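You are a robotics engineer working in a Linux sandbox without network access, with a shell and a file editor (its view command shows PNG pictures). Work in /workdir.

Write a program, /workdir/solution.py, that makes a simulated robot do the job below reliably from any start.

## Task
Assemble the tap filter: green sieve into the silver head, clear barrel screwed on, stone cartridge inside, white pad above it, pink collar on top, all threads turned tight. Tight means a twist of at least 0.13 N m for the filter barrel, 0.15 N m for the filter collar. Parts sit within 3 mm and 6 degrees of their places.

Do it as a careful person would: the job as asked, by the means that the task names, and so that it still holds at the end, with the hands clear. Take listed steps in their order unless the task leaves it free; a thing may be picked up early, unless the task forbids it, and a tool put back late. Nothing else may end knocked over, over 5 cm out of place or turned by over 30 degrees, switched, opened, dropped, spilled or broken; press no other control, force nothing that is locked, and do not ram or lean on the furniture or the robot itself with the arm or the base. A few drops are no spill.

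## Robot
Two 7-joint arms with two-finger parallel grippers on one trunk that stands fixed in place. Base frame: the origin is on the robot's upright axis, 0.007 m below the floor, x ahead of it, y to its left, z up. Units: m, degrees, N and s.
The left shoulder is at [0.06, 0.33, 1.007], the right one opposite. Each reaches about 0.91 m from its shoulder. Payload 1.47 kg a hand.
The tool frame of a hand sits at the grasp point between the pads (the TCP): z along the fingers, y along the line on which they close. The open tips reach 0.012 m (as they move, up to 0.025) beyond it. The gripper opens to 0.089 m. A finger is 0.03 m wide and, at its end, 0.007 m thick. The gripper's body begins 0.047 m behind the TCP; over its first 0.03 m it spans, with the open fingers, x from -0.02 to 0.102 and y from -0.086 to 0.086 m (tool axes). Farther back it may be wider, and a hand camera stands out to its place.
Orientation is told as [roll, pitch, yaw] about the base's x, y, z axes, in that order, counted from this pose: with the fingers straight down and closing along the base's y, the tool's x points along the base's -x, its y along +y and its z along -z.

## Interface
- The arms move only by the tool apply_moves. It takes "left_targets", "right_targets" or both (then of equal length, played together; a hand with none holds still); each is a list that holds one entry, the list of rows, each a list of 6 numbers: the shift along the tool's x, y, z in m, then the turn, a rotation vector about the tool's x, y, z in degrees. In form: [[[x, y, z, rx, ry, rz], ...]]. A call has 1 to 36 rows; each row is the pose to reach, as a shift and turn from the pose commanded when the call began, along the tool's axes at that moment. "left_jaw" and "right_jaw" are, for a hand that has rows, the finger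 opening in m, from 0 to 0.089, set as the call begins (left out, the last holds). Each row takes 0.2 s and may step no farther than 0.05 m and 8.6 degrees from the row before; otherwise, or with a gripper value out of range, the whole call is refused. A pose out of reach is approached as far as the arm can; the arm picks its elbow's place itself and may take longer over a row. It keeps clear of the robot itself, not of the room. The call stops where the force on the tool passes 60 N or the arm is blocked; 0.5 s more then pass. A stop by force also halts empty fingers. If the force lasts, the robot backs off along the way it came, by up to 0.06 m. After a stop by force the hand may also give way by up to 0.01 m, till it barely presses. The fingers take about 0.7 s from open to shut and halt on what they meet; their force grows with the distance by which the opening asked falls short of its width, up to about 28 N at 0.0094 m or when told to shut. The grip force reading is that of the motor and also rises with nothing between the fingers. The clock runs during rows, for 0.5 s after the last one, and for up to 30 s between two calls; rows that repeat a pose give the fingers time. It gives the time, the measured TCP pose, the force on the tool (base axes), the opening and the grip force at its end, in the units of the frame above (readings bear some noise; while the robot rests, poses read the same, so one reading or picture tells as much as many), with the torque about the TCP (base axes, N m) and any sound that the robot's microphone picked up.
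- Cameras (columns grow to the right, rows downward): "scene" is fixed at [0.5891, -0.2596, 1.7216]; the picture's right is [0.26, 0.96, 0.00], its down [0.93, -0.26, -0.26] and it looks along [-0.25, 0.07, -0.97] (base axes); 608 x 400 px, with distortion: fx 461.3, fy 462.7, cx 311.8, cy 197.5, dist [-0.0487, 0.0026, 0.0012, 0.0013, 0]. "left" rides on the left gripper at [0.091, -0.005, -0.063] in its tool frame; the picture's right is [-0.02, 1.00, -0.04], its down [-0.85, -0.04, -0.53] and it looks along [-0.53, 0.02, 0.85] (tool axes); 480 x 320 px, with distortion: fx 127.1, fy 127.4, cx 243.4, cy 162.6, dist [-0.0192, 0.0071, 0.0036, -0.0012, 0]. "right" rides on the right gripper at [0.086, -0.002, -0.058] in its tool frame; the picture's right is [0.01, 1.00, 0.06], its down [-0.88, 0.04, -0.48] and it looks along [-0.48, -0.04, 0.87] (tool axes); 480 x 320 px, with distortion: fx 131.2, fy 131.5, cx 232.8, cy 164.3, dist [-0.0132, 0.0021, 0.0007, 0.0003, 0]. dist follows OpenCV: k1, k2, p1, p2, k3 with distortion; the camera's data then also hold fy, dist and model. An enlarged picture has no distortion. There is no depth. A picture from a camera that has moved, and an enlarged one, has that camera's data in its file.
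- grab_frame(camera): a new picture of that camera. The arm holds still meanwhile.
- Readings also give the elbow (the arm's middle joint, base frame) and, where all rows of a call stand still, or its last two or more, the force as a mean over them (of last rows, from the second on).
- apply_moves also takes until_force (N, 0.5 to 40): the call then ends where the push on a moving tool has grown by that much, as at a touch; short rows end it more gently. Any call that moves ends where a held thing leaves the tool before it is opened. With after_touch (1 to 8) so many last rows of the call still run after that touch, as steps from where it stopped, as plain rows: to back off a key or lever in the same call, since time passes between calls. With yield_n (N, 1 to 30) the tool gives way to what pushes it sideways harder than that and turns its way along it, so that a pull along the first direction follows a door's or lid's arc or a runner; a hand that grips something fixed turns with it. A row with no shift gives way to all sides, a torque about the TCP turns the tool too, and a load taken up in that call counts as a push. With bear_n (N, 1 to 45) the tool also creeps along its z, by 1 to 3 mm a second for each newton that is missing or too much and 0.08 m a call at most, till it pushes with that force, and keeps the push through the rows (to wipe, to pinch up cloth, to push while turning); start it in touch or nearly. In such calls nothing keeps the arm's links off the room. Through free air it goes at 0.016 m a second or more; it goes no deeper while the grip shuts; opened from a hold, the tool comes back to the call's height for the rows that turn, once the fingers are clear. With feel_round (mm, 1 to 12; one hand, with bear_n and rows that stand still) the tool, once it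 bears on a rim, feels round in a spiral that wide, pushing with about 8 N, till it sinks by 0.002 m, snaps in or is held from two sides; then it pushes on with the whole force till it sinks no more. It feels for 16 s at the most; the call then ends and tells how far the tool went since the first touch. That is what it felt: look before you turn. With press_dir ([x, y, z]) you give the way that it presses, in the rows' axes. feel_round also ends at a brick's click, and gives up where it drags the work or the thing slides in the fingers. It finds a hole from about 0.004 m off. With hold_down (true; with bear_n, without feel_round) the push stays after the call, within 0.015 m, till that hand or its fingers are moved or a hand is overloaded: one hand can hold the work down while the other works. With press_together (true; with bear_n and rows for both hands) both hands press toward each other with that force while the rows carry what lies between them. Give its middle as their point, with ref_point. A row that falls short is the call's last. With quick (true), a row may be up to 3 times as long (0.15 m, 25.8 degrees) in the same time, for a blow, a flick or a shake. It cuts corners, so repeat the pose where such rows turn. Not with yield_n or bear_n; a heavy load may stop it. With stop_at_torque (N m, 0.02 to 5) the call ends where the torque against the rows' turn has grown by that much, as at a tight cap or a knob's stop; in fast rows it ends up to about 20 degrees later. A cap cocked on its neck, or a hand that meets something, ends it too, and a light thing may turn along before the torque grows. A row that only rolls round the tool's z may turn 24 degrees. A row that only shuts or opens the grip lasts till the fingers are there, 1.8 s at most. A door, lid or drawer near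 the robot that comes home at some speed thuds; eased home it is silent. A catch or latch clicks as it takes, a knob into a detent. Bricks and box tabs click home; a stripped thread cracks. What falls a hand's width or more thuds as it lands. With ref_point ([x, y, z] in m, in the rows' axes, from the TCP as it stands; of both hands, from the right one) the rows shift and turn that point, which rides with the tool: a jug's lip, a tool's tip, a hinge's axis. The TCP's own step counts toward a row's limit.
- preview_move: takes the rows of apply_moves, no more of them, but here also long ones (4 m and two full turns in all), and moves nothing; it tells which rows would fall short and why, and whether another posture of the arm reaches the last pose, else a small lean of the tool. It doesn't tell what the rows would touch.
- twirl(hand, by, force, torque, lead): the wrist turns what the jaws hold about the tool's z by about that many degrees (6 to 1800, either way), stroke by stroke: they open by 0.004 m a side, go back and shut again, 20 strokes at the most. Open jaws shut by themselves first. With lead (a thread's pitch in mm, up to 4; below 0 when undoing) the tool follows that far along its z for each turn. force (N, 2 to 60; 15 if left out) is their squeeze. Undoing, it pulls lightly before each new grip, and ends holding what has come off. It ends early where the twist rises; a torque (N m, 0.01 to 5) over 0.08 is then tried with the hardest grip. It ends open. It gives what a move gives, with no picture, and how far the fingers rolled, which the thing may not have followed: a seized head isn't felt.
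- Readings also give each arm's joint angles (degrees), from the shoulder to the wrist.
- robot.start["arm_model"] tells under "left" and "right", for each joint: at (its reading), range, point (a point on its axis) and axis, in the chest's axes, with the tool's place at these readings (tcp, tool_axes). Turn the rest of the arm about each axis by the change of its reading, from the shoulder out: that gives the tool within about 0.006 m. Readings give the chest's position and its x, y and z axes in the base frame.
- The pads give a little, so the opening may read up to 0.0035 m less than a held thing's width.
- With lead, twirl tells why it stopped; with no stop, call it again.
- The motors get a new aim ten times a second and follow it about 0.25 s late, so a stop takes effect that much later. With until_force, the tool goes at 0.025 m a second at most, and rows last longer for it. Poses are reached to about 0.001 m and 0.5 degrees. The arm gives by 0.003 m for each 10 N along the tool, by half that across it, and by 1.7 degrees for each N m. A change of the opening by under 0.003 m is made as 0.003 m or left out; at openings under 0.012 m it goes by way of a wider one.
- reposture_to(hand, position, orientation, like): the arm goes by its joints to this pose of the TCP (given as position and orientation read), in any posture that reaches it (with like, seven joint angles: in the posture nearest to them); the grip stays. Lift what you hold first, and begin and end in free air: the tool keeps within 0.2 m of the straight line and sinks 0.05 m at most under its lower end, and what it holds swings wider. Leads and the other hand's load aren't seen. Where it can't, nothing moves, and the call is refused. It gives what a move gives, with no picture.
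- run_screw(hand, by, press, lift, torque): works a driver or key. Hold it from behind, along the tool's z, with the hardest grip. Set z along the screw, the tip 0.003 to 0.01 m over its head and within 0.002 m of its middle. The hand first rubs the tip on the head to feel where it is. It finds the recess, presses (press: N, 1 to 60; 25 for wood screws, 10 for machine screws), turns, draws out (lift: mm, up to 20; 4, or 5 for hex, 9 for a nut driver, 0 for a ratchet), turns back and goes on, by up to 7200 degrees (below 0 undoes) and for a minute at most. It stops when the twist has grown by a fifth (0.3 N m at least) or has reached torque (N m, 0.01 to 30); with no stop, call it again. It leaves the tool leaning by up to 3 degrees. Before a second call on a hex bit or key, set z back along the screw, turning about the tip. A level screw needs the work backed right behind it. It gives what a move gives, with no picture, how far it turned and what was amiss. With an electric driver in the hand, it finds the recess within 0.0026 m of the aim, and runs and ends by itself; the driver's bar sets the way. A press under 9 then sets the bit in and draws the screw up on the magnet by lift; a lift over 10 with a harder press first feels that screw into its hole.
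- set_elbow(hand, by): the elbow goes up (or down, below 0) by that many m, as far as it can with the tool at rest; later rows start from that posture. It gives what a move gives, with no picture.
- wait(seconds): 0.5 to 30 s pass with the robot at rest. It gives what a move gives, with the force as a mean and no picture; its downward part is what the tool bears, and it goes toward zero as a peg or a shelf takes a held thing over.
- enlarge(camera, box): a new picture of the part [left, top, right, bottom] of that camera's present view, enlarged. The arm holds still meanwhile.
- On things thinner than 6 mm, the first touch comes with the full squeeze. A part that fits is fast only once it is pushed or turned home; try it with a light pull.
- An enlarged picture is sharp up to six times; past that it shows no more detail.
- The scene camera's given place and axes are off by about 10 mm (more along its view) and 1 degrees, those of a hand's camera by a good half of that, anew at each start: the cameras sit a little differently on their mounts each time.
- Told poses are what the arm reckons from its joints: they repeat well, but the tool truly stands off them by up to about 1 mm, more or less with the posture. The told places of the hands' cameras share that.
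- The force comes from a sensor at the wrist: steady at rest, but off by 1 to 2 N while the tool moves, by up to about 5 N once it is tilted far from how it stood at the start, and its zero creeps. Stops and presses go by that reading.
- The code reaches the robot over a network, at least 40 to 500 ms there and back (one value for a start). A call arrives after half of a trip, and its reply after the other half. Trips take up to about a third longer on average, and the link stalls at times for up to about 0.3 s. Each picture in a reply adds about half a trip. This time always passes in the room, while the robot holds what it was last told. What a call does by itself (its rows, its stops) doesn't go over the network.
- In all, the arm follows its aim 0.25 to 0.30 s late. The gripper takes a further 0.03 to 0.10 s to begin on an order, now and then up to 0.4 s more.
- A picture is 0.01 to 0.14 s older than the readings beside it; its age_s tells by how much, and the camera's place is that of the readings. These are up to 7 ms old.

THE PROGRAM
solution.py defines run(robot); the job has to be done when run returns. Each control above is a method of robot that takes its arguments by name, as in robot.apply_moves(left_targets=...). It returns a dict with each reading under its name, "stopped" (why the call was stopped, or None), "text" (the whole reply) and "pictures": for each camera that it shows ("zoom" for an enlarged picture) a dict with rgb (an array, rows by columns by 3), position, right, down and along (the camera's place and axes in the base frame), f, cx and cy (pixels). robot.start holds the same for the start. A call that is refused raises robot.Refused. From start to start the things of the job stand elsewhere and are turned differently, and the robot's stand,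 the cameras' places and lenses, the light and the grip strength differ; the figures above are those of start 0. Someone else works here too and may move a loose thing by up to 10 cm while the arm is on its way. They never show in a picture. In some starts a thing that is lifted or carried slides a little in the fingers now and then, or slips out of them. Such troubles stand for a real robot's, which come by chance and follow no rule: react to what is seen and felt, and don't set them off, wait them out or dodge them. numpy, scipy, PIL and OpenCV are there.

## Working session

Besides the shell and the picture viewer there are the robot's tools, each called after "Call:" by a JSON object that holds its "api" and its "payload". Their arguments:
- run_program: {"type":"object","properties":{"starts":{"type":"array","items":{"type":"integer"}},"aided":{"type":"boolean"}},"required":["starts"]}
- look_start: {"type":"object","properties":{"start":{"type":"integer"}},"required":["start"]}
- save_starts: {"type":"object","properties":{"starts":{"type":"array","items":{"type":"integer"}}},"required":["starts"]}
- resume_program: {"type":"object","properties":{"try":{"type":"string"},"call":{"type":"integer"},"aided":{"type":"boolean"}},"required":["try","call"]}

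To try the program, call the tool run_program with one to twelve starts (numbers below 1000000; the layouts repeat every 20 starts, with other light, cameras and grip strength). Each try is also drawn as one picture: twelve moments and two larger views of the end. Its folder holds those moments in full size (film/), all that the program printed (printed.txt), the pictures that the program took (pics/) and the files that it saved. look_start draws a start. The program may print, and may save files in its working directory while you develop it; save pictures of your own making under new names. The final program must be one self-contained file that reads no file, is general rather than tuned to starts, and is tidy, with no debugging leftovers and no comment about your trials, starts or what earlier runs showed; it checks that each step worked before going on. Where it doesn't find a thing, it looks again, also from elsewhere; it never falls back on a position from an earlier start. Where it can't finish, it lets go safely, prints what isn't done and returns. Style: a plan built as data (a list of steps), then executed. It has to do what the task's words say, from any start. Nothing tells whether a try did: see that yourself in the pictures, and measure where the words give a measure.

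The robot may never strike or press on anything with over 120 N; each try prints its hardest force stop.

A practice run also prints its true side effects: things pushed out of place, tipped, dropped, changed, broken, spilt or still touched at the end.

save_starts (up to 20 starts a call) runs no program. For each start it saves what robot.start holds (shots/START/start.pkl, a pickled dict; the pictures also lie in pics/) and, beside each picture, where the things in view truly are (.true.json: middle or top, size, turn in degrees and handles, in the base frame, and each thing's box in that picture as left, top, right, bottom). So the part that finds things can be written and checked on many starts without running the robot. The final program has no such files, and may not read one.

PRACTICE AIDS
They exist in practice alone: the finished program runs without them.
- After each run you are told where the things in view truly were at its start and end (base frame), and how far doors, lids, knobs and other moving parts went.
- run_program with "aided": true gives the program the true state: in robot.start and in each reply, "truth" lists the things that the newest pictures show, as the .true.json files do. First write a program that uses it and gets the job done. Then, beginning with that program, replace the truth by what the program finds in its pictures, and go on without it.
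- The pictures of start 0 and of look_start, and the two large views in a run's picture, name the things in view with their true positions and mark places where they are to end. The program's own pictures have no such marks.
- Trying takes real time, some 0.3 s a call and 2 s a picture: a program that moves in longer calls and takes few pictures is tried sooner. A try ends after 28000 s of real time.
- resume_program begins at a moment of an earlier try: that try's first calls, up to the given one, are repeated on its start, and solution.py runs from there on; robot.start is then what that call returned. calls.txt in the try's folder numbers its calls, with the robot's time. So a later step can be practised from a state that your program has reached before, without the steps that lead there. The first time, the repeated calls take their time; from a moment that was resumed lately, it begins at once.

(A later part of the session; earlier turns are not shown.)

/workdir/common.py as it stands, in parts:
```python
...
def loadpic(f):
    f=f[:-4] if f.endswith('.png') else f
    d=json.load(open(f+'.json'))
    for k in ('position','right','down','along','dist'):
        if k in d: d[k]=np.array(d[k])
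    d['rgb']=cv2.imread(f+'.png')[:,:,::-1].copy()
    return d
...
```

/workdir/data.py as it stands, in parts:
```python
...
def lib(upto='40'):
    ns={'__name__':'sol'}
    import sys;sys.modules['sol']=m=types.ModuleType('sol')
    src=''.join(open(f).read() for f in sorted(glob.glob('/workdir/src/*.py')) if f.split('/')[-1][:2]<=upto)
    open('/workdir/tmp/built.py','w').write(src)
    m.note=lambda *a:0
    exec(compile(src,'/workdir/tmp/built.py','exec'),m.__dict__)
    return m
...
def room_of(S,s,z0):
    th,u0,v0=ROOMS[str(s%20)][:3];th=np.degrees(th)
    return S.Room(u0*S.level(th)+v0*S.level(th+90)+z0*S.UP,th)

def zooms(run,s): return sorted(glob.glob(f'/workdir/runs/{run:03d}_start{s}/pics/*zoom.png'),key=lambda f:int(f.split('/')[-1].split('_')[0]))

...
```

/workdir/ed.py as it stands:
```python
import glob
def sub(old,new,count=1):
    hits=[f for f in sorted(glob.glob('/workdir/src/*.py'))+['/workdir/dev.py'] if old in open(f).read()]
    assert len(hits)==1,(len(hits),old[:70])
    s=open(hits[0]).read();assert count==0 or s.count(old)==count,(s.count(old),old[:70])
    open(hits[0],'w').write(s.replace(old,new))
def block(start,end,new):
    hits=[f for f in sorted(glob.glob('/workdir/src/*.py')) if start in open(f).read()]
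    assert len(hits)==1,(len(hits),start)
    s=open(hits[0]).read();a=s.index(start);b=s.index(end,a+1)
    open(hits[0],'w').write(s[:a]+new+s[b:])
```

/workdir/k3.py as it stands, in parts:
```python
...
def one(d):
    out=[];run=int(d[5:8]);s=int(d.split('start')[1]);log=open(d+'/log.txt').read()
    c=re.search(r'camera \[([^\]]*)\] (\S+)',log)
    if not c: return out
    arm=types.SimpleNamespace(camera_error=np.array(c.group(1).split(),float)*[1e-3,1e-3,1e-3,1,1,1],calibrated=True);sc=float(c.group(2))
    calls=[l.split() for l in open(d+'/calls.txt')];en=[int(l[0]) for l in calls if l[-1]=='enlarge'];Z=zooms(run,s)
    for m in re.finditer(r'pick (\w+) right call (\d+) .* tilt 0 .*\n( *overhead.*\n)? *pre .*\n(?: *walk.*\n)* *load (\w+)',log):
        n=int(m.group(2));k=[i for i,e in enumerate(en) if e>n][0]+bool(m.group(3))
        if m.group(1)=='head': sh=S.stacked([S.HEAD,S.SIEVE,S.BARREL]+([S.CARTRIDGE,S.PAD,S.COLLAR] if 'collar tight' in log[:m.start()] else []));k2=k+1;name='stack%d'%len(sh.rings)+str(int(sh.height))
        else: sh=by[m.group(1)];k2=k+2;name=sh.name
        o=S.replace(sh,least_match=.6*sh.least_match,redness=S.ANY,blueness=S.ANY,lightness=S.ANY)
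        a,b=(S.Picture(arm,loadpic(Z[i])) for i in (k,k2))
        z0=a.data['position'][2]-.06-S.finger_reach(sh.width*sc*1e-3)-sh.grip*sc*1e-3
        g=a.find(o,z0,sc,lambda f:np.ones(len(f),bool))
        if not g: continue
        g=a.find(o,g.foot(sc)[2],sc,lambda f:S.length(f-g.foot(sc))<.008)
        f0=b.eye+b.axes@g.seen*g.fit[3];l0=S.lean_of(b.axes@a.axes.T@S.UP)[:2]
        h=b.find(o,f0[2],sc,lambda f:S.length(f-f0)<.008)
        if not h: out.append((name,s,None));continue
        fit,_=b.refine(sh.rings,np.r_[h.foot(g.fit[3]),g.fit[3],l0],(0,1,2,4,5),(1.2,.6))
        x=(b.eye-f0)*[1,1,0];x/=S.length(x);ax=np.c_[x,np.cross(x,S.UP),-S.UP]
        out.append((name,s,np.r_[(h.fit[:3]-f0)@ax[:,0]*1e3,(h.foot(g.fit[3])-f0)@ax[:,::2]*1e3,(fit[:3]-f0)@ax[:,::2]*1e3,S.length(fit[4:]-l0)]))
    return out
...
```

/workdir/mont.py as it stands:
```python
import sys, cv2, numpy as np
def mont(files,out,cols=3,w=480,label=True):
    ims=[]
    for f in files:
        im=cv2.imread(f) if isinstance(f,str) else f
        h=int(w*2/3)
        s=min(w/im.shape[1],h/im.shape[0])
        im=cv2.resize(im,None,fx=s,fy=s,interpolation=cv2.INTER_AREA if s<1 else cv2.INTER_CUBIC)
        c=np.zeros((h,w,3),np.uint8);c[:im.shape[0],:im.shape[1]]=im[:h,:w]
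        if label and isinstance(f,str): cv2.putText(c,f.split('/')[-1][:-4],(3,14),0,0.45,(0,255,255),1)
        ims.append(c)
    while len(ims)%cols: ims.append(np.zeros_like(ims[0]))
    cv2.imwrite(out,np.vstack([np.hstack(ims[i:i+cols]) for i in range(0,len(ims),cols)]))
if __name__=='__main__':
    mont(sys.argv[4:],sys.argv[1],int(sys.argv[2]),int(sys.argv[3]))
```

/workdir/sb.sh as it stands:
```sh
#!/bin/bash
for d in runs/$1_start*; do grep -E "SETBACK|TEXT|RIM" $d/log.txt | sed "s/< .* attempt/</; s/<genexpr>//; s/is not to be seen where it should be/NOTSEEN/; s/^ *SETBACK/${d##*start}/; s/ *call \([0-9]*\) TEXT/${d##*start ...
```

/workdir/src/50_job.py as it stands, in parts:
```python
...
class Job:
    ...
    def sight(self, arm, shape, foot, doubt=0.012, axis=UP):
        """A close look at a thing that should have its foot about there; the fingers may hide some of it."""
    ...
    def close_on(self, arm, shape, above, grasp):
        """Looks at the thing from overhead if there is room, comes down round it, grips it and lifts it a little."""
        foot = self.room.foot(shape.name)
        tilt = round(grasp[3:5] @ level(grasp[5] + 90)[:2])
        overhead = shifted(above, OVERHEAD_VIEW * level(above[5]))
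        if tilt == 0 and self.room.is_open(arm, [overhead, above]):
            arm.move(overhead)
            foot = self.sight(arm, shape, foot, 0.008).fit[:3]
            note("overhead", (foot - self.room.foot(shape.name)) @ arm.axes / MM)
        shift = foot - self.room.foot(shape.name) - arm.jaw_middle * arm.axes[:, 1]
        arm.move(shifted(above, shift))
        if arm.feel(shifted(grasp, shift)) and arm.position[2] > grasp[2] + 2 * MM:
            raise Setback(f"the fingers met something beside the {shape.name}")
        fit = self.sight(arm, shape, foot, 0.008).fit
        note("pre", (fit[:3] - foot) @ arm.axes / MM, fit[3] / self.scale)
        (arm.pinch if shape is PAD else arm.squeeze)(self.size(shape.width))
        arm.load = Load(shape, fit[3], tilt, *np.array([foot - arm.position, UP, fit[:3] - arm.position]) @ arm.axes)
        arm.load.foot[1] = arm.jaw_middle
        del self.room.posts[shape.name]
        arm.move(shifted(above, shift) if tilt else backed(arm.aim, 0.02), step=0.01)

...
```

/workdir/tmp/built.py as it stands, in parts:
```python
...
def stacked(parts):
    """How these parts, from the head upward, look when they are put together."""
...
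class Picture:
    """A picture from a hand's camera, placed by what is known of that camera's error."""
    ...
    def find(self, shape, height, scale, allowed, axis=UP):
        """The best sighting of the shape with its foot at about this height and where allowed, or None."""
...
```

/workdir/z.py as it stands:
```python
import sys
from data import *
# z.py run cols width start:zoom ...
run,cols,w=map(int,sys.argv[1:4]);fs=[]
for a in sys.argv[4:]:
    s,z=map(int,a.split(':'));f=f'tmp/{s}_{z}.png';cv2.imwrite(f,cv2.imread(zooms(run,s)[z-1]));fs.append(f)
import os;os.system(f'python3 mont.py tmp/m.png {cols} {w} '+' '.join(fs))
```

```bash
cd /workdir && ./sb.sh 043; for s in 92 96 98 99; do grep -E "hold|load head|held|released" runs/043_start$s/log.txt | cut -c1-140; done; grep -E "twist" runs/043_start92/log.txt | tr -d '\n' | sed 's/ *twist/;/g'
```

```text
96 call 160 zoom 42 the cartridge NOTSEEN < pick _c close_on sight _si2
96 call 176 zoom 50 the cartridge NOTSEEN < pick _c close_on sight _si2
96 call 192 zoom 58 the cartridge NOTSEEN < pick _c close_on sight _si2
98 call 75 zoom 24 the head slipped out of the fingers < move _p play take_in _si2
98 call 239 zoom 54 the cartridge slipped out of the fingers < move _p play take_in _si2
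98 call 261 zoom 64 the head NOTSEEN < attempt drop_in bring_over sight _si2
98 call 306 zoom 75 the cartridge slipped out of the fingers < move _p play take_in _si2
99 call 110 zoom 53 the sieve has slid in the fingers < attempt drop_in bring_over check_load _si2
99 call 151 zoom 75 the head NOTSEEN < attempt drop_in bring_over sight _si2
   hold 0.035 25 275
   load head lean [25.    2.43] told [25.    2.29] 3d [-0.55  0.38 -0.08] upright [-0.31  0.41] 0.999
   held 0.004 [ 0.4 -0.2 -1.1] [-0.02 -0.03  0.  ] 0.045
   released 0.573 0.005
   hold 0.035 25 275
   load head lean [24.89  1.92] told [24.89  2.37] 3d [-2.57  0.28  2.04] upright [-0.2   0.11] 1.000
   held 0.016 [-0.4  0.1 -1.6] [-0.04 -0.08 -0.02] 0.045
   released 0.488 0.006
   hold 0.025 25 275
   load head lean [25.13  2.8 ] told [24.89  2.32] 3d [-0.16 -0.29 -0.04] upright [0.52 0.07] 1.001
   held 0.009 [-3.1 -0.6 -1. ] [0.03 0.05 0.03] 0.049
   released 0.503 -0.002
   call 75 apply_moves STOPPED stopped in row 6 (right hand): the held thing left the tool; the commanded pose is now the measured one
   hold 0.045 25 275
   load head lean [25.06  2.36] told [25.    2.27] 3d [-0.39  0.43  0.24] upright [0.03 0.51] 0.997
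   held -0.002 [ 0.4 -0.2 -1.3] [-0.02 -0.03 -0.02] 0.047
   released 0.321 0.002
   call 239 apply_moves STOPPED stopped in row 4 (right hand): the held thing left the tool; the commanded pose is now the measured one
   call 306 apply_moves STOPPED stopped in row 3 (right hand): the held thing left the tool; the commanded pose is now the measured one
   hold 0.025 25 285
   load head lean [24.55  7.25] told [24.34  6.53] 3d [-1.44 -0.07  0.18] upright [0.   0.29] 1.001
   held -0.033 [ 0.6 -0.7 -0.3] [0.01 0.06 0.  ] 0.047
   released 0.330 -0.030
   hold 0.025 25 285
   load head lean [24.29  5.97] told [23.63  6.47] 3d [-1.6  -0.02  1.61] upright [0.55 0.4 ] 0.999
   held -0.022 [ 0.4 -0.8 -0.8] [0.01 0.07 0.  ] 0.046
   released 0.368 -0.016
; 2.955 0.095; 4.455 0.109; 5.955 0.128; 7.455 0.119; 8.955 0.134; 10.455 0.141; 11.955 0.142; 13.455 0.141; 14.955 0.135; 16.455 0.574; 2.488 0.078; 3.988 0.096; 5.488 0.109; 6.988 0.124; 8.488 0.143; 9.988 0.146; 11.488 0.157; 12.988 0.178; 14.488 0.174; 15.988 0.190; 17.488 0.211; 18.988 0.205; 20.488 0.212; 21.988 0.209; 23.488 0.224; 24.988 0.478
```

```bash
cd /workdir && python3 z.py 43 3 480 96:41 96:42 96:50 96:58 98:64 99:75; sed -n '/put the cartridge/,$p' runs/043_start96/log.txt | grep -v walk | head -5 | cut -c1-130;  sed -n '/put the cartridge/,$p' runs/043_start98/log.txt | grep -E "pick|SETB" | cut -c1-100; grep -E "^##" runs/043_start99/log.txt | cut -c4-50 | tr '\n' ';'
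```

```text
## call 155 t=271 cpu=12 put the cartridge into the barrel
   pick cartridge right call 157 uv [0.12 0.06] yaw-easy 84 tilt -40 [ 19  64  -5  44 -33  89 -63]
   SETBACK call 160 zoom 42 the cartridge is not to be seen where it should be < pick _c close_on sight _si2
   pick cartridge right call 173 uv [0.12 0.06] yaw-easy 84 tilt -40 [ 18  64  -2  44 -35  89 -62]
   SETBACK call 176 zoom 50 the cartridge is not to be seen where it should be < pick _c close_on sight _si2
   pick cartridge right call 220 uv [0.17 0.14] yaw-easy -54 tilt 10 [ 24  34 -16  92   0  50  57]
   pick cartridge right call 231 uv [0.2  0.33] yaw-easy 50 tilt 0 [ 17  52  13  58 -10  70 -46]
   SETBACK call 239 zoom 54 the cartridge slipped out of the fingers < move _p play take_in _si2
   pick cartridge right call 252 uv [0.1  0.38] yaw-easy -120 tilt 0 [ 17  34  18  90 -12  58 127]
   SETBACK call 261 zoom 64 the head is not to be seen where it should be < attempt drop_in bring_ov
   pick head right call 288 uv [0.18 0.5 ] yaw-easy 0 tilt 10 [36 50  3 59 -2 62  1]
   pick cartridge right call 299 uv [0.12 0.45] yaw-easy 30 tilt 0 [ 32  44   6  72  -5  64 -27]
   SETBACK call 306 zoom 75 the cartridge slipped out of the fingers < move _p play take_in _si2
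call 0 t=0 cpu=0 find the counter;call 9 t=21 cpu=2 find the parts;call 40 t=52 cpu=21 feel the counter's height;call 43 t=75 cpu=22 calibrate the right camera;call 61 t=98 cpu=22 measure where things stand;call 85 t=124 cpu=42 stand the head where there;call 98 t=155 cpu=43 put the sieve into the hea;call 226 t=336 cpu=84 screw the barrel on;call 292 t=471 cpu=85 turn the barrel tight;call 381 t=584 cpu=86 check the barrel's seat;call 383 t=585 cpu=86 put the cartridge into th;call 408 t=625 cpu=86 lay the pad on the cartri;call 434 t=660 cpu=87 screw the collar on;call 500 t=819 cpu=88 turn the collar tight;call 580 t=922 cpu=89 check the collar's seat;call 582 t=923 cpu=89 take the hands away;end call 583 t=926 cpu=89;
```

View /workdir/tmp/m.png

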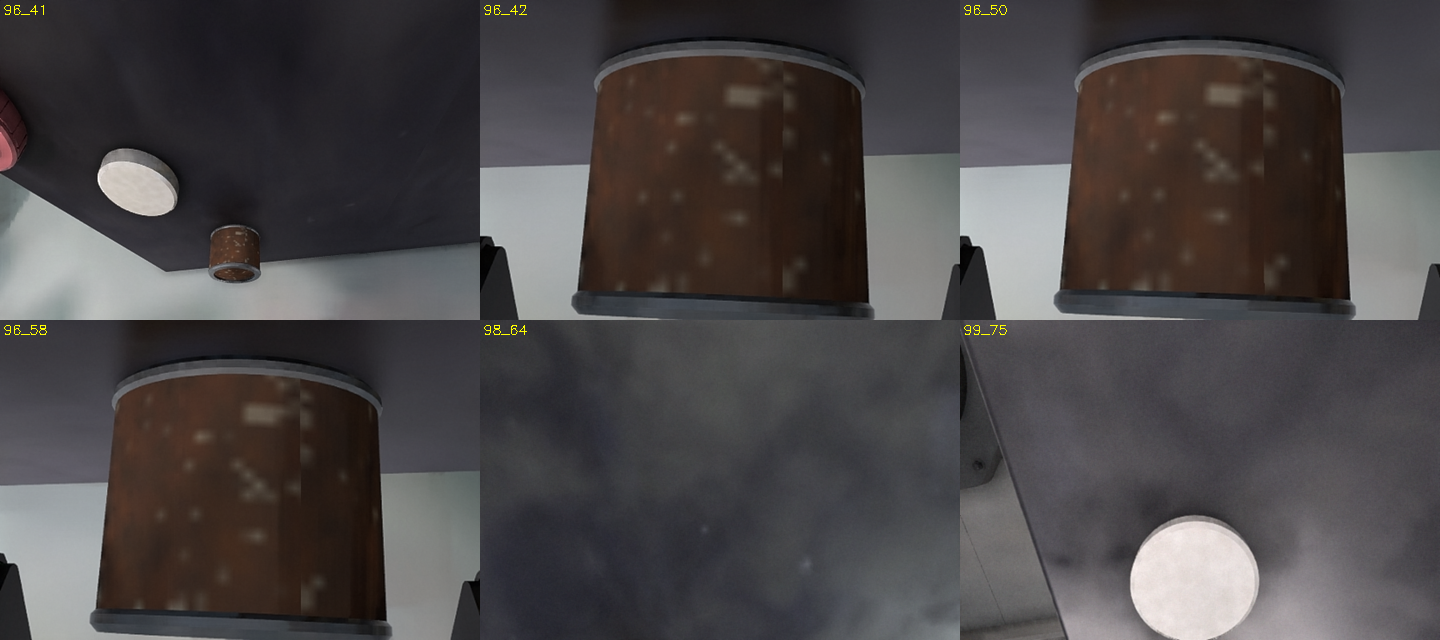

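```bash
cd /workdir && python3 - <<'E'
from ed import *
sub('''        fit = self.sight(arm, shape, foot, 0.008).fit
''','''        fit = self.sight(arm, shape, foot, 0.008).fit if tilt >= 0 else np.r_[foot, self.scale]
''')
E
cat > s1.py <<'E'
"""s1.py run start firstzoom lastzoom [built]: what each picture shows"""
from data import *
import re,sys
S=lib('50');np.set_printoptions(precision=2,suppress=True,linewidth=200)
run,s,a,b=map(int,sys.argv[1:5]);log=open(f'runs/{run:03d}_start{s}/log.txt').read();c=re.search(r'camera \[([^\]]*)\] (\S+)',log)
arm=types.SimpleNamespace(camera_error=np.array(c.group(1).split(),float)*[1e-3,1e-3,1e-3,1,1,1],calibrated=True);sc=float(c.group(2))
z0=float(sys.argv[5]);room=room_of(S,s,z0);Z=zooms(run,s)
shapes=[S.TIMER,*S.PARTS,S.JUG] if len(sys.argv)<7 else [S.stacked([S.HEAD,S.SIEVE,S.BARREL,S.CARTRIDGE,S.PAD,S.COLLAR][:int(sys.argv[6])])]
pics={k:S.Picture(arm,loadpic(Z[k-1])) for k in range(a,b+1)}
for sh in shapes:
    o=[]
    for k,p in pics.items():
        g=p.find(sh,z0,1.0 if sh in(S.TIMER,S.JUG) else sc,room.on_counter)
        if g: o.append('%d:%s%.2f'%(k,g.fit[:2],g.score))
    print(sh.name,*o)
E
python3 s1.py 43 99 54 71 0.751; python3 s1.py 43 98 55 60 0.758 3; python3 s1.py 43 98 65 70 0.758 3;python3 z.py 43 3 480 99:54 99:55 99:58 99:60 99:66 98:56
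```

```text
timer 58:[ 0.73 -0.25]1.33 59:[ 0.73 -0.25]1.36 64:[ 0.73 -0.25]1.20 65:[ 0.73 -0.25]1.26 70:[ 0.73 -0.25]1.41 71:[ 0.73 -0.25]1.41
collar 54:[ 0.46 -0.58]1.23 60:[ 0.46 -0.58]1.28 66:[ 0.46 -0.58]1.29 67:[ 0.46 -0.58]0.84
sieve 55:[ 0.51 -0.21]1.63 56:[ 0.51 -0.21]1.62 61:[ 0.51 -0.21]1.67 62:[ 0.51 -0.21]1.63 67:[ 0.51 -0.21]1.82 68:[ 0.51 -0.21]1.82
cartridge 54:[ 0.64 -0.42]0.97 55:[ 0.64 -0.42]1.23 57:[ 0.64 -0.42]1.48 58:[ 0.64 -0.42]1.51 61:[ 0.64 -0.42]1.41 62:[ 0.64 -0.42]1.02 63:[ 0.64 -0.42]1.51 64:[ 0.64 -0.42]1.51 66:[ 0.64 -0.42]1.23 67:[ 0.64 -0.42]1.40 69:[ 0.64 -0.42]1.40 70:[ 0.64 -0.42]1.42
pad 54:[ 0.44 -0.34]2.06 55:[ 0.44 -0.34]2.06 56:[ 0.44 -0.34]1.71 60:[ 0.44 -0.34]1.93 61:[ 0.44 -0.34]1.93 62:[ 0.44 -0.34]1.94 66:[ 0.44 -0.34]1.60 67:[ 0.44 -0.34]1.59 68:[ 0.44 -0.34]1.56
barrel 55:[ 0.63 -0.24]1.24 56:[ 0.63 -0.24]1.23 58:[ 0.63 -0.24]1.25 59:[ 0.63 -0.24]1.24 61:[ 0.63 -0.24]1.08 62:[ 0.63 -0.24]1.09 64:[ 0.63 -0.24]1.09 65:[ 0.63 -0.24]1.09 66:[ 0.54 -0.29]0.84 67:[ 0.63 -0.24]1.30 68:[ 0.63 -0.24]1.31 69:[ 0.63 -0.41]0.99 70:[ 0.63 -0.24]1.13 71:[ 0.63 -0.24]0.94
head 54:[ 0.44 -0.34]0.99 55:[ 0.44 -0.34]0.97 56:[ 0.55 -0.3 ]0.98 58:[ 0.65 -0.23]0.59 59:[ 0.65 -0.23]0.60 60:[ 0.44 -0.34]0.85 61:[ 0.44 -0.34]0.87 62:[ 0.44 -0.34]0.90 66:[ 0.54 -0.3 ]0.91 67:[ 0.54 -0.3 ]0.91 68:[ 0.54 -0.3 ]0.88 70:[ 0.65 -0.25]0.65 71:[ 0.65 -0.25]0.58
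jug 69:[ 0.81 -0.4 ]0.67 70:[ 0.81 -0.4 ]0.80 71:[ 0.81 -0.4 ]0.67
head 56:[0.61 0.05]1.19 57:[0.61 0.05]1.18 59:[0.9  0.17]0.55 60:[0.9  0.17]0.57
head 66:[0.64 0.12]0.96 67:[0.64 0.11]1.03 69:[0.64 0.11]0.56 70:[0.85 0.4 ]0.59
```

View /workdir/tmp/m.png

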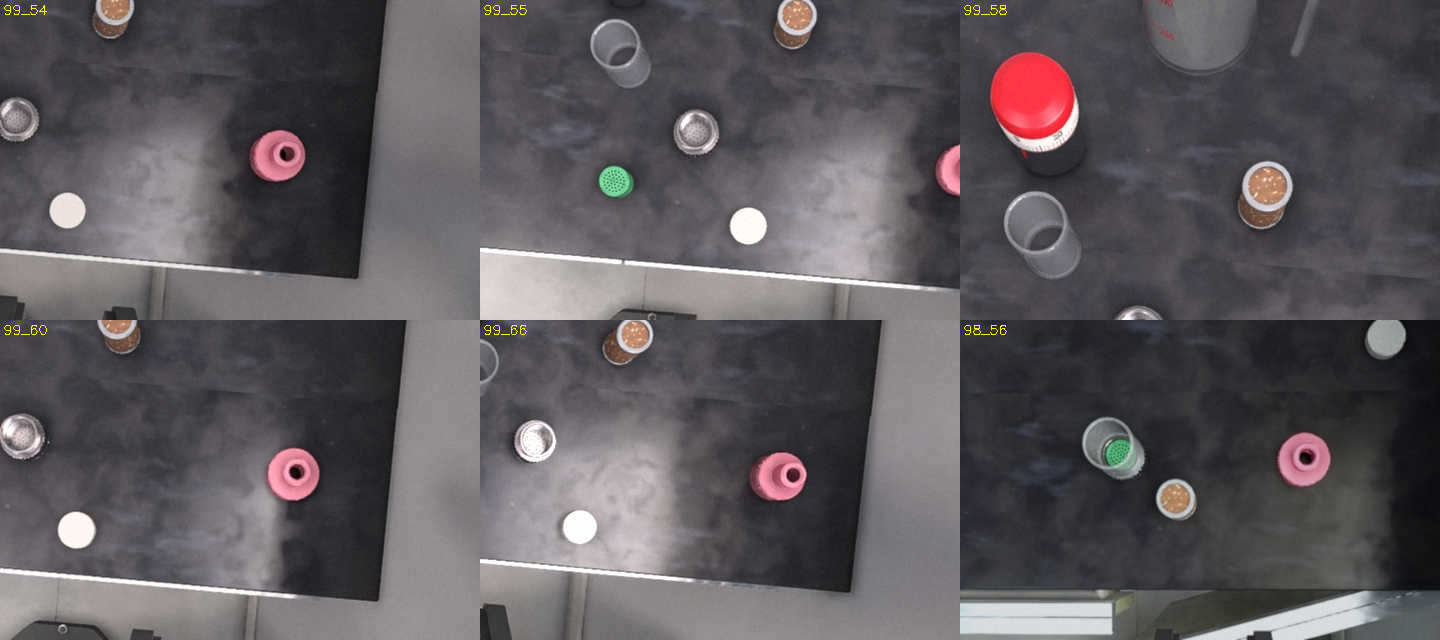

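```bash
cd /workdir && ls && wc -l src/*.py && cat src/10_base.py src/15_parts.py
```

```text
build.sh
c1.py
common.py
data.py
dev.py
ed.py
exp
g1.py
g2.py
j1.py
j2.py
j3.py
k1.py
k2.py
k3.py
l1.py
m1.py
m10.py
m2.py
m3.py
m4.py
m5.py
m6.py
m7.py
m8.py
m9.py
mock.py
mont.py
p1.py
p2.py
p3.py
pics
rooms.json
runs
s1.py
sb.sh
shots
solution.py
src
start0
tmp
tomo.py
v1.py
v10.py
v11.py
v12.py
v13.py
v14.py
v15.py
v2.py
v3.py
v4.py
v5.py
v6.py
v7.py
v8.py
v9.py
w1.py
w2.py
z.py
  108 src/10_base.py
   57 src/15_parts.py
  205 src/20_vision.py
  295 src/30_arm.py
  132 src/40_room.py
  673 src/50_job.py
 1470 total
"""Assembles the tap filter with two arms.

The right hand finds the parts with its camera, stands the head on a free spot and
stacks the rest on it. The left hand holds the head while a thread is turned tight,
and fetches what the right one cannot reach. The job itself is the list PLAN at the
end of this file.

Lengths are in m and angles in degrees. A pose is [x, y, z, lean x, lean y, yaw]:
the hand points down, is turned by yaw, and then leans by that rotation vector.
"""
import copy
import itertools
from dataclasses import dataclass, replace

import cv2
import numpy as np
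from scipy.optimize import least_squares
from scipy.spatial.transform import Rotation


class Setback(Exception):
    """Something did not go as meant; the step may be tried again."""


# ---------------------------------------------------------------- geometry

MM = 0.001
UP = np.array([0.0, 0.0, 1.0])
FINGERS_DOWN = np.diag([-1.0, 1.0, -1.0])


def length(vector):
    return np.linalg.norm(vector, axis=-1)


def level(angle):
    """The level unit vector that points at this angle from the base's x."""
    angle = np.radians(angle)
    return np.stack([np.cos(angle), np.sin(angle), np.zeros_like(angle)], axis=-1)


def bearing(vector):
    return np.degrees(np.arctan2(vector[1], vector[0]))


def turn(rotation_vector):
    return Rotation.from_rotvec(rotation_vector, degrees=True).as_matrix()


def turn_vector(matrix):
    return Rotation.from_matrix(matrix).as_rotvec(degrees=True)


def make_pose(position, yaw, tilt=0.0):
    """A pose whose fingers close along a level line; tilt raises the camera's side."""
    return np.r_[position, tilt * level(yaw + 90)[:2], yaw]


def axes_of(pose):
    """The tool's axes, as columns, for one pose or many."""
    pose = np.asarray(pose)
    return turn(pose[..., 3:] * [1, 1, 0]) @ turn(pose[..., 3:] * UP) @ FINGERS_DOWN


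def lean_of(direction):
    """The level rotation vector that takes straight up to this direction."""
    axis = np.cross(UP, direction)
    return axis / max(length(axis), 1e-9) * np.degrees(np.arctan2(length(axis), direction[2]))


def pose_of(position, axes, near_yaw):
    lean = lean_of(-axes[:, 2])
    yaw = bearing(-(turn(-lean) @ axes)[:, 0])
    return np.r_[position, lean[:2], near_yaw + (yaw - near_yaw + 180) % 360 - 180]


def shifted(pose, shift=(0, 0, 0), yaw=0.0):
    return pose + np.r_[shift, 0, 0, yaw]


def backed(pose, distance):
    """The pose drawn back along the fingers."""
    return shifted(pose, -distance * axes_of(pose)[:, 2])


def swung(pose, pivot, rotation_vector):
    rotation = turn(rotation_vector)
    return pose_of(pivot + rotation @ (pose[:3] - pivot), rotation @ axes_of(pose), pose[5])


def placing(local, point, yaw, tilt=0.0):
    """The pose that brings a place given in the tool's frame to this point."""
    pose = make_pose(point, yaw, tilt)
    return shifted(pose, -axes_of(pose) @ local)


def between(start, goal, step, turn_step=8.0):
    """Evenly spaced poses after start, up to goal."""
    change = goal - start
    angle = np.hypot(length(change[3:5]), change[5]) + 0.3 * min(length(change[3:5]), abs(change[5]))
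    count = int(max(1, np.ceil(length(change[:3]) / step), np.ceil(angle / turn_step)))
    return start + np.outer(np.arange(1, count + 1) / count, change)


def along(corners, step, turn_step=8.0):
    return np.vstack([between(a, b, step, turn_step) for a, b in zip(corners, corners[1:])])


# ---------------------------------------------------------------- the things

WHOLE, NEAR, WIDE_NEAR, FAR = (-180, 180), (-75, 75), (-125, 125), (110, 250)
ANY = (-9, 9)


@dataclass(frozen=True)
class Shape:
    """A round thing at its usual size. Lengths are in mm, heights count from its foot."""
    name: str
    width: float
    height: float
    rings: tuple                   # its edges: radius, height, and the arc that a camera sees
    face: tuple                    # radius and height of the ring on which its colour is judged
    redness: tuple = (-0.17, 0.17)  # this and the next two: ranges, as logarithms of ratios
    blueness: tuple = (-0.3, 0.2)
    lightness: tuple = ANY
    least_match: float = 0.8
    grip: float = 4.0              # how high the fingertips take it
    seat: float = 0.0              # how high its foot sits in the finished filter
    threaded: bool = False


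HEAD = Shape("head", 47.7, 25.0, face=(12, 25), least_match=0.55, threaded=True,
             rings=((20.2, 25.2, WHOLE), (24.0, 17.1, WIDE_NEAR), (22.7, 0.8, NEAR),
                    (16.6, 25.0, WHOLE), (16.5, 18.0, FAR)))
SIEVE = Shape("sieve", 31.65, 20.3, face=(13, 20), redness=(-2, -0.17), blueness=(-2, 0), grip=12, seat=4.2,
              rings=((16.1, 20.5, WHOLE), (15.9, 1.5, NEAR)))
BARREL = Shape("barrel", 47.0, 53.9, face=(22, 54), grip=34, seat=16.7, threaded=True,
               rings=((24.0, 54.5, WHOLE), (20.9, 54.3, WHOLE), (23.9, 1.6, NEAR), (20.9, 2.1, FAR)))
CARTRIDGE = Shape("cartridge", 39.7, 33.3, face=(10, 33), redness=(0.1, 0.7), blueness=(-0.9, -0.1), grip=21, seat=24.9,
                  rings=((20.0, 33.6, WHOLE), (15.4, 34.7, WHOLE), (19.8, 2.6, NEAR)))
PAD = Shape("pad", 39.5, 10.9, face=(13, 11), lightness=(0.2, 9), least_match=1.35, grip=1.5, seat=58.2,
            rings=((19.8, 10.8, WHOLE), (19.7, 2.3, NEAR)))
COLLAR = Shape("collar", 54.2, 26.0, face=(21, 14), redness=(0.08, 0.85), blueness=(-0.15, 0.5), seat=61.5, threaded=True,
               rings=((27.6, 13.7, WHOLE), (8.1, 25.9, WHOLE), (13.0, 27.3, WHOLE), (27.8, 2.2, NEAR)))
TIMER = Shape("timer", 64, 58, face=(20, 52), redness=(0.7, 9), blueness=ANY, least_match=0.6,
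              rings=((31.5, 48, WHOLE), (31.5, 37, NEAR)))
JUG = Shape("jug", 124, 148, face=(40, 0), least_match=0.5, rings=((48, 0, WHOLE), (60, 144, WIDE_NEAR)))
JUG_HANDLE = MM * np.vstack([np.linspace((66, 132), (82, 132), 5), np.linspace((95, 110), (95, 35), 10)])  # radius, height
JUG_EARS = (("handle", 0.088), ("spout", -0.06))
COOKER_BASE, COOKER_REACH = 102, 0.14

PARTS = (COLLAR, SIEVE, CARTRIDGE, PAD, BARREL, HEAD)  # the easiest to tell apart come first


def stacked(parts):
    """How these parts, from the head upward, look when they are put together."""
    top, casing = parts[-1], [part for part in parts if part.threaded][-1]
    if top is HEAD:
        return HEAD
    edges = [(casing, 0), (casing, 1), (HEAD, 2)] + ([] if top is casing else [(top, 0)])
    rings = [(part.rings[i][0], part.rings[i][1] + part.seat, part.rings[i][2]) for part, i in edges]
    return replace(top, name=HEAD.name, width=casing.width, height=casing.seat + casing.height, rings=tuple(rings),
                   face=(top.face[0], top.face[1] + top.seat), least_match=0.5, grip=casing.seat + casing.grip)
```

```bash
cd /workdir && cat src/20_vision.py
```

```text
# ---------------------------------------------------------------- seeing
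# A fit places a shape: [x, y, z of its foot, scale, lean x, lean y].

OWN_STAND = 0.2  # nearer than this, a camera sees the robot itself


def fits_at(feet, scale, axis=UP):
    return np.c_[feet, np.tile([scale, *lean_of(axis)[:2]], (len(feet), 1))]


def ring_points(rings, fits, eye, count):
    """Points on the arcs seen from the eye, as an array of fits by rings by count by 3."""
    radius, height = (np.array([ring[i] for ring in rings])[:, None] * MM for i in (0, 1))
    angles = np.radians([np.linspace(*ring[2], count) for ring in rings])
    local = np.stack([radius * np.cos(angles), radius * np.sin(angles), height + 0 * angles], axis=-1)
    leans = turn(np.c_[fits[:, 4:], np.zeros(len(fits))])
    facing = np.outer(bearing(np.einsum("nij,ni->jn", leans, eye - fits[:, :3])), UP)
    frames = leans @ turn(facing) * fits[:, 3, None, None]
    return fits[:, None, None, :3] + local @ frames.transpose(0, 2, 1)[:, None]


def box_around(foot, reach, height, axis=UP):
    upright = [reach * level(angle) + z * UP for angle in range(0, 360, 30) for z in (0, height)]
    return foot + upright @ turn(lean_of(axis)).T


class Picture:
    """A picture from a hand's camera, placed by what is known of that camera's error."""

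    def __init__(self, arm, data):
        self.arm, self.data, self.rgb = arm, data, data["rgb"].astype(np.float32)
        self.told_axes = np.column_stack([data[k] for k in ("right", "down", "along")])
        self.fields = {}

    @property
    def eye(self):
        return self.data["position"] + self.told_axes @ self.arm.camera_error[:3]

    @property
    def axes(self):
        return self.told_axes @ turn(self.arm.camera_error[3:])

    def project(self, points):
        seen = (points - self.eye) @ self.axes
        x, y = (seen[..., i] / np.maximum(seen[..., 2], 1e-3) for i in (0, 1))
        if "dist" in self.data:
            k1, k2, p1, p2, _ = self.data["dist"]
            r2 = x * x + y * y
            gain = 1 + k1 * r2 + k2 * r2 * r2
            x, y = (x * gain + 2 * p1 * x * y + p2 * (r2 + 2 * x * x),
                    y * gain + 2 * p2 * x * y + p1 * (r2 + 2 * y * y))
        f = self.data["f"]
        pixels = np.stack([self.data["cx"] + f * x, self.data["cy"] + self.data.get("fy", f) * y], axis=-1)
        return pixels.clip(-1e4, 1e4).astype(np.float32)

    def pixel_size(self, point):
        return (point - self.eye) @ self.axes[:, 2] / self.data["f"]

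    def colours(self, points):
        """The colours at a grid of points; not a number where they are out of view."""
        return cv2.remap(self.rgb + 5, self.project(points), None, cv2.INTER_LINEAR, borderValue=[np.nan] * 3)

    def edges(self, spread):
        """The edges' strength against their surroundings, as vectors at twice their angle."""
        if spread not in self.fields:
            red, green, blue = cv2.split(cv2.GaussianBlur(self.rgb + 8, (0, 0), 0.8))
            image = np.dstack([np.sqrt((red + green + blue) / 3), 25 * (red - green) / (red + green + 30)])
            dx, dy = cv2.Sobel(image, -1, 1, 0) / 8, cv2.Sobel(image, -1, 0, 1) / 8
            field = np.dstack([(dx * dx - dy * dy).sum(axis=2), (2 * dx * dy).sum(axis=2)])
            strength = np.sqrt(length(field)) + 1e-6
            around = np.sqrt(cv2.GaussianBlur(strength ** 2, (0, 0), 6)) + 0.08
            self.fields[spread] = cv2.GaussianBlur(field / (strength * around)[..., None], (0, 0), spread)
        return self.fields[spread]

    def match(self, rings, fits, spread, count):
        """For each fit, how well the rings lie on edges."""
        pixels = self.project(ring_points(rings, fits, self.eye, count + 2))
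        tx, ty = np.moveaxis(pixels[:, :, 2:] - pixels[:, :, :-2], -1, 0).reshape(2, len(fits), -1)
        field = cv2.remap(self.edges(spread), pixels[:, :, 1:-1].reshape(len(fits), -1, 2), None, cv2.INTER_LINEAR)
        across = (field[..., 0] * (ty * ty - tx * tx) - field[..., 1] * 2 * tx * ty) / (tx * tx + ty * ty + 1e-9)
        weights = np.repeat([end - start for _, _, (start, end) in rings], count)
        return across @ weights / weights.sum()

    def refine(self, rings, fit, free, spreads):
        """Climbs to the best fit nearby, changing only the numbers listed in free. Returns it with its match."""
        pixel, radius = self.pixel_size(fit[:3]), rings[0][0] * MM
        units = np.diag([pixel, pixel, pixel, pixel / radius, *[np.degrees(pixel / radius)] * 2])[list(free)]
        moves = np.array(list(itertools.product((0, -1, 1), repeat=len(free)))) @ units
        for spread in spreads:
            step = spread
            for _ in range(40):
                scores = self.match(rings, fit + step * moves, spread, 48)
                fit = fit + step * moves[scores.argmax()]
                if scores.argmax() == 0:
                    step /= 2
                    if step < spread / 10:
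                        break
        return fit, scores.max()

    def looks(self, shape, fit):
        """The redness, blueness and lightness of the shape's face at this fit."""
        rings = ring_points([(*shape.face, WHOLE), (0.8 * shape.width, 0, WHOLE)], fit[None], self.eye, 32)[0]
        face, ground = (ring[~np.isnan(ring[:, 0])] for ring in np.log(self.colours(rings)))
        if len(face) < 16 or len(ground) == 0:
            return [np.nan] * 3
        red, green, blue = np.median(face, axis=0) - np.log(np.median(self.rgb[::4, ::4], axis=(0, 1)) + 5)
        return red - green, blue - green, np.median(face) - np.median(ground)

    def looks_like(self, shape, fit):
        ranges = shape.redness, shape.blueness, shape.lightness
        return all(low <= value <= high for value, (low, high) in zip(self.looks(shape, fit), ranges))

    def find(self, shape, height, scale, allowed, axis=UP):
        """The best sighting of the shape with its foot at about this height and where allowed, or None."""
        radius, top = (size * MM * scale for size in shape.rings[0][:2])
        rows, columns = np.mgrid[0:self.rgb.shape[0]:3, 0:self.rgb.shape[1]:3]
        rays = np.dstack([columns - self.data["cx"], rows - self.data["cy"], 0 * rows + self.data["f"]]) @ self.axes.T
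        rays = rays[rays[..., 2] < 0]
        feet = self.eye + rays * (height + top * axis[2] - self.eye[2]) / rays[:, 2:] - top * axis
        fits = fits_at(feet[allowed(feet)], scale, axis)
        if len(fits) == 0:
            return None
        spread = 2.0 if self.arm.calibrated or radius < 30 * self.pixel_size(np.median(fits[:, :3], axis=0)) else 4.0
        scores, sightings = self.match(shape.rings, fits, spread, 14), []
        for _ in range(4):
            start = fits[scores.argmax()]
            if scores.max() < 0.1:
                break
            scores[length(fits - start) < radius] = 0
            start, _ = self.refine(shape.rings, start, (0, 1) if self.arm.calibrated else (0, 1, 3), [spread])
            fit, score = self.refine(shape.rings, start, (0, 1, 3), (1.2, 0.6))
            if score > shape.least_match and abs(fit[3] / scale - 1) < 0.16 and self.looks_like(shape, fit):
                sightings.append(Sighting(self, fit, score))
        return best_of(sightings)

    def counter_corner(self, height, headings):
        """Where the dark counter's front edge meets the side wall, and the heading into the counter, or None."""
        below = np.r_[self.eye[:2], height]
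        depths, offsets = np.arange(-0.45, 0.75, 0.005), np.arange(-0.7, 0.75, 0.005)

        def darkening(image):
            """The strength and the index of the last row across which the image gets much darker."""
            rows = np.nansum(np.clip(image[:-2] - image[2:], -0.25, 0.25), axis=1)
            return rows.max(), np.flatnonzero(rows >= 0.6 * rows.max())[-1] + 1

        def lines(heading):
            points = below + depths[:, None, None] * level(heading) + offsets[:, None] * level(heading + 90)
            image = np.log(self.colours(points).mean(axis=2) + 5)
            image[points[..., 0] < OWN_STAND] = np.nan
            front_strength, front = darkening(image[depths < 0.25])
            wall_strength, wall = darkening(image[front:front + 90, offsets < -0.05].T)
            return front_strength, wall_strength, points[front, wall], heading

        front, wall, corner, heading = max(map(lines, headings), key=lambda found: found[0] + found[1] / 2)
        return (corner, heading) if front > 12 and wall > 9 else None

    def light_bars(self, lines):
        """For each line of points, how much lighter a thin bar along it is than what lies on both sides of it."""
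        aside = np.cross(lines - self.eye, np.gradient(lines, axis=1))
        aside *= 0.016 / length(aside)[..., None]
        left, middle, right = (np.log(self.colours(lines + side * aside).mean(axis=2)) for side in (-1, 0, 1))
        return np.nan_to_num(middle - np.maximum(left, right)).clip(-0.05, 0.3).mean(axis=1)

    def light_bodies(self, feet, radius):
        """For each foot, how clearly a light body of this radius stands out there against the counter."""
        rings = [(radius - 10, 20, NEAR), (radius + 10, 15, NEAR)]
        points = ring_points(rings, fits_at(feet, 1.0), self.eye, 24)
        inside, outside = (np.log(self.colours(points[:, ring]).mean(axis=2)) for ring in (0, 1))
        return np.nan_to_num(inside - outside).clip(0, 0.6).mean(axis=1)


class Sighting:
    def __init__(self, picture, fit, score):
        self.picture, self.fit, self.score = picture, fit, score
        self.seen = (fit[:3] - picture.eye) @ picture.axes / fit[3]

    def foot(self, scale):
        """Where the thing is, judging its distance by its known size."""
        return self.picture.eye + self.picture.axes @ self.seen * scale


def best_of(sightings):
    return max(filter(None, sightings), key=lambda sighting: sighting.score, default=None)


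def solve_camera(sightings, height):
    """The camera's error, the scale and the foot that explain sightings of one thing standing at this height."""
    doubts = np.array([6 * MM] * 3 + [0.6] * 3)
    pictures = [sighting.picture for sighting in sightings]
    seen = np.array([sighting.seen for sighting in sightings])
    eyes, axes = np.array([p.data["position"] for p in pictures]), np.array([p.told_axes for p in pictures])

    def misses(unknowns):
        error, scale, foot = unknowns[:6] * doubts, unknowns[6], np.r_[unknowns[7:], height]
        feet = eyes + np.einsum("nij,nj->ni", axes, error[:3] + scale * seen @ turn(error[3:]).T)
        rays = (foot - eyes) / length(foot - eyes)[:, None] ** 2
        return np.r_[np.cross(feet - foot, rays).ravel() / 0.002, ((feet - foot) * rays).sum(axis=1) / 0.012, unknowns[:6]]

    solution = least_squares(misses, np.r_[np.zeros(6), 1.0, sightings[0].fit[:2]], loss="soft_l1")
    note("camera", solution.x[:6] * doubts * [1e3, 1e3, 1e3, 1, 1, 1], solution.x[6], np.abs(solution.fun[:-6]).max(), len(sightings)) if len(sightings) > 8 else 0
    if np.abs(solution.fun).max() > 6:
        raise Setback("the camera's views do not agree")
    return solution.x[:6] * doubts, solution.x[6], np.r_[solution.x[7:], height]
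```

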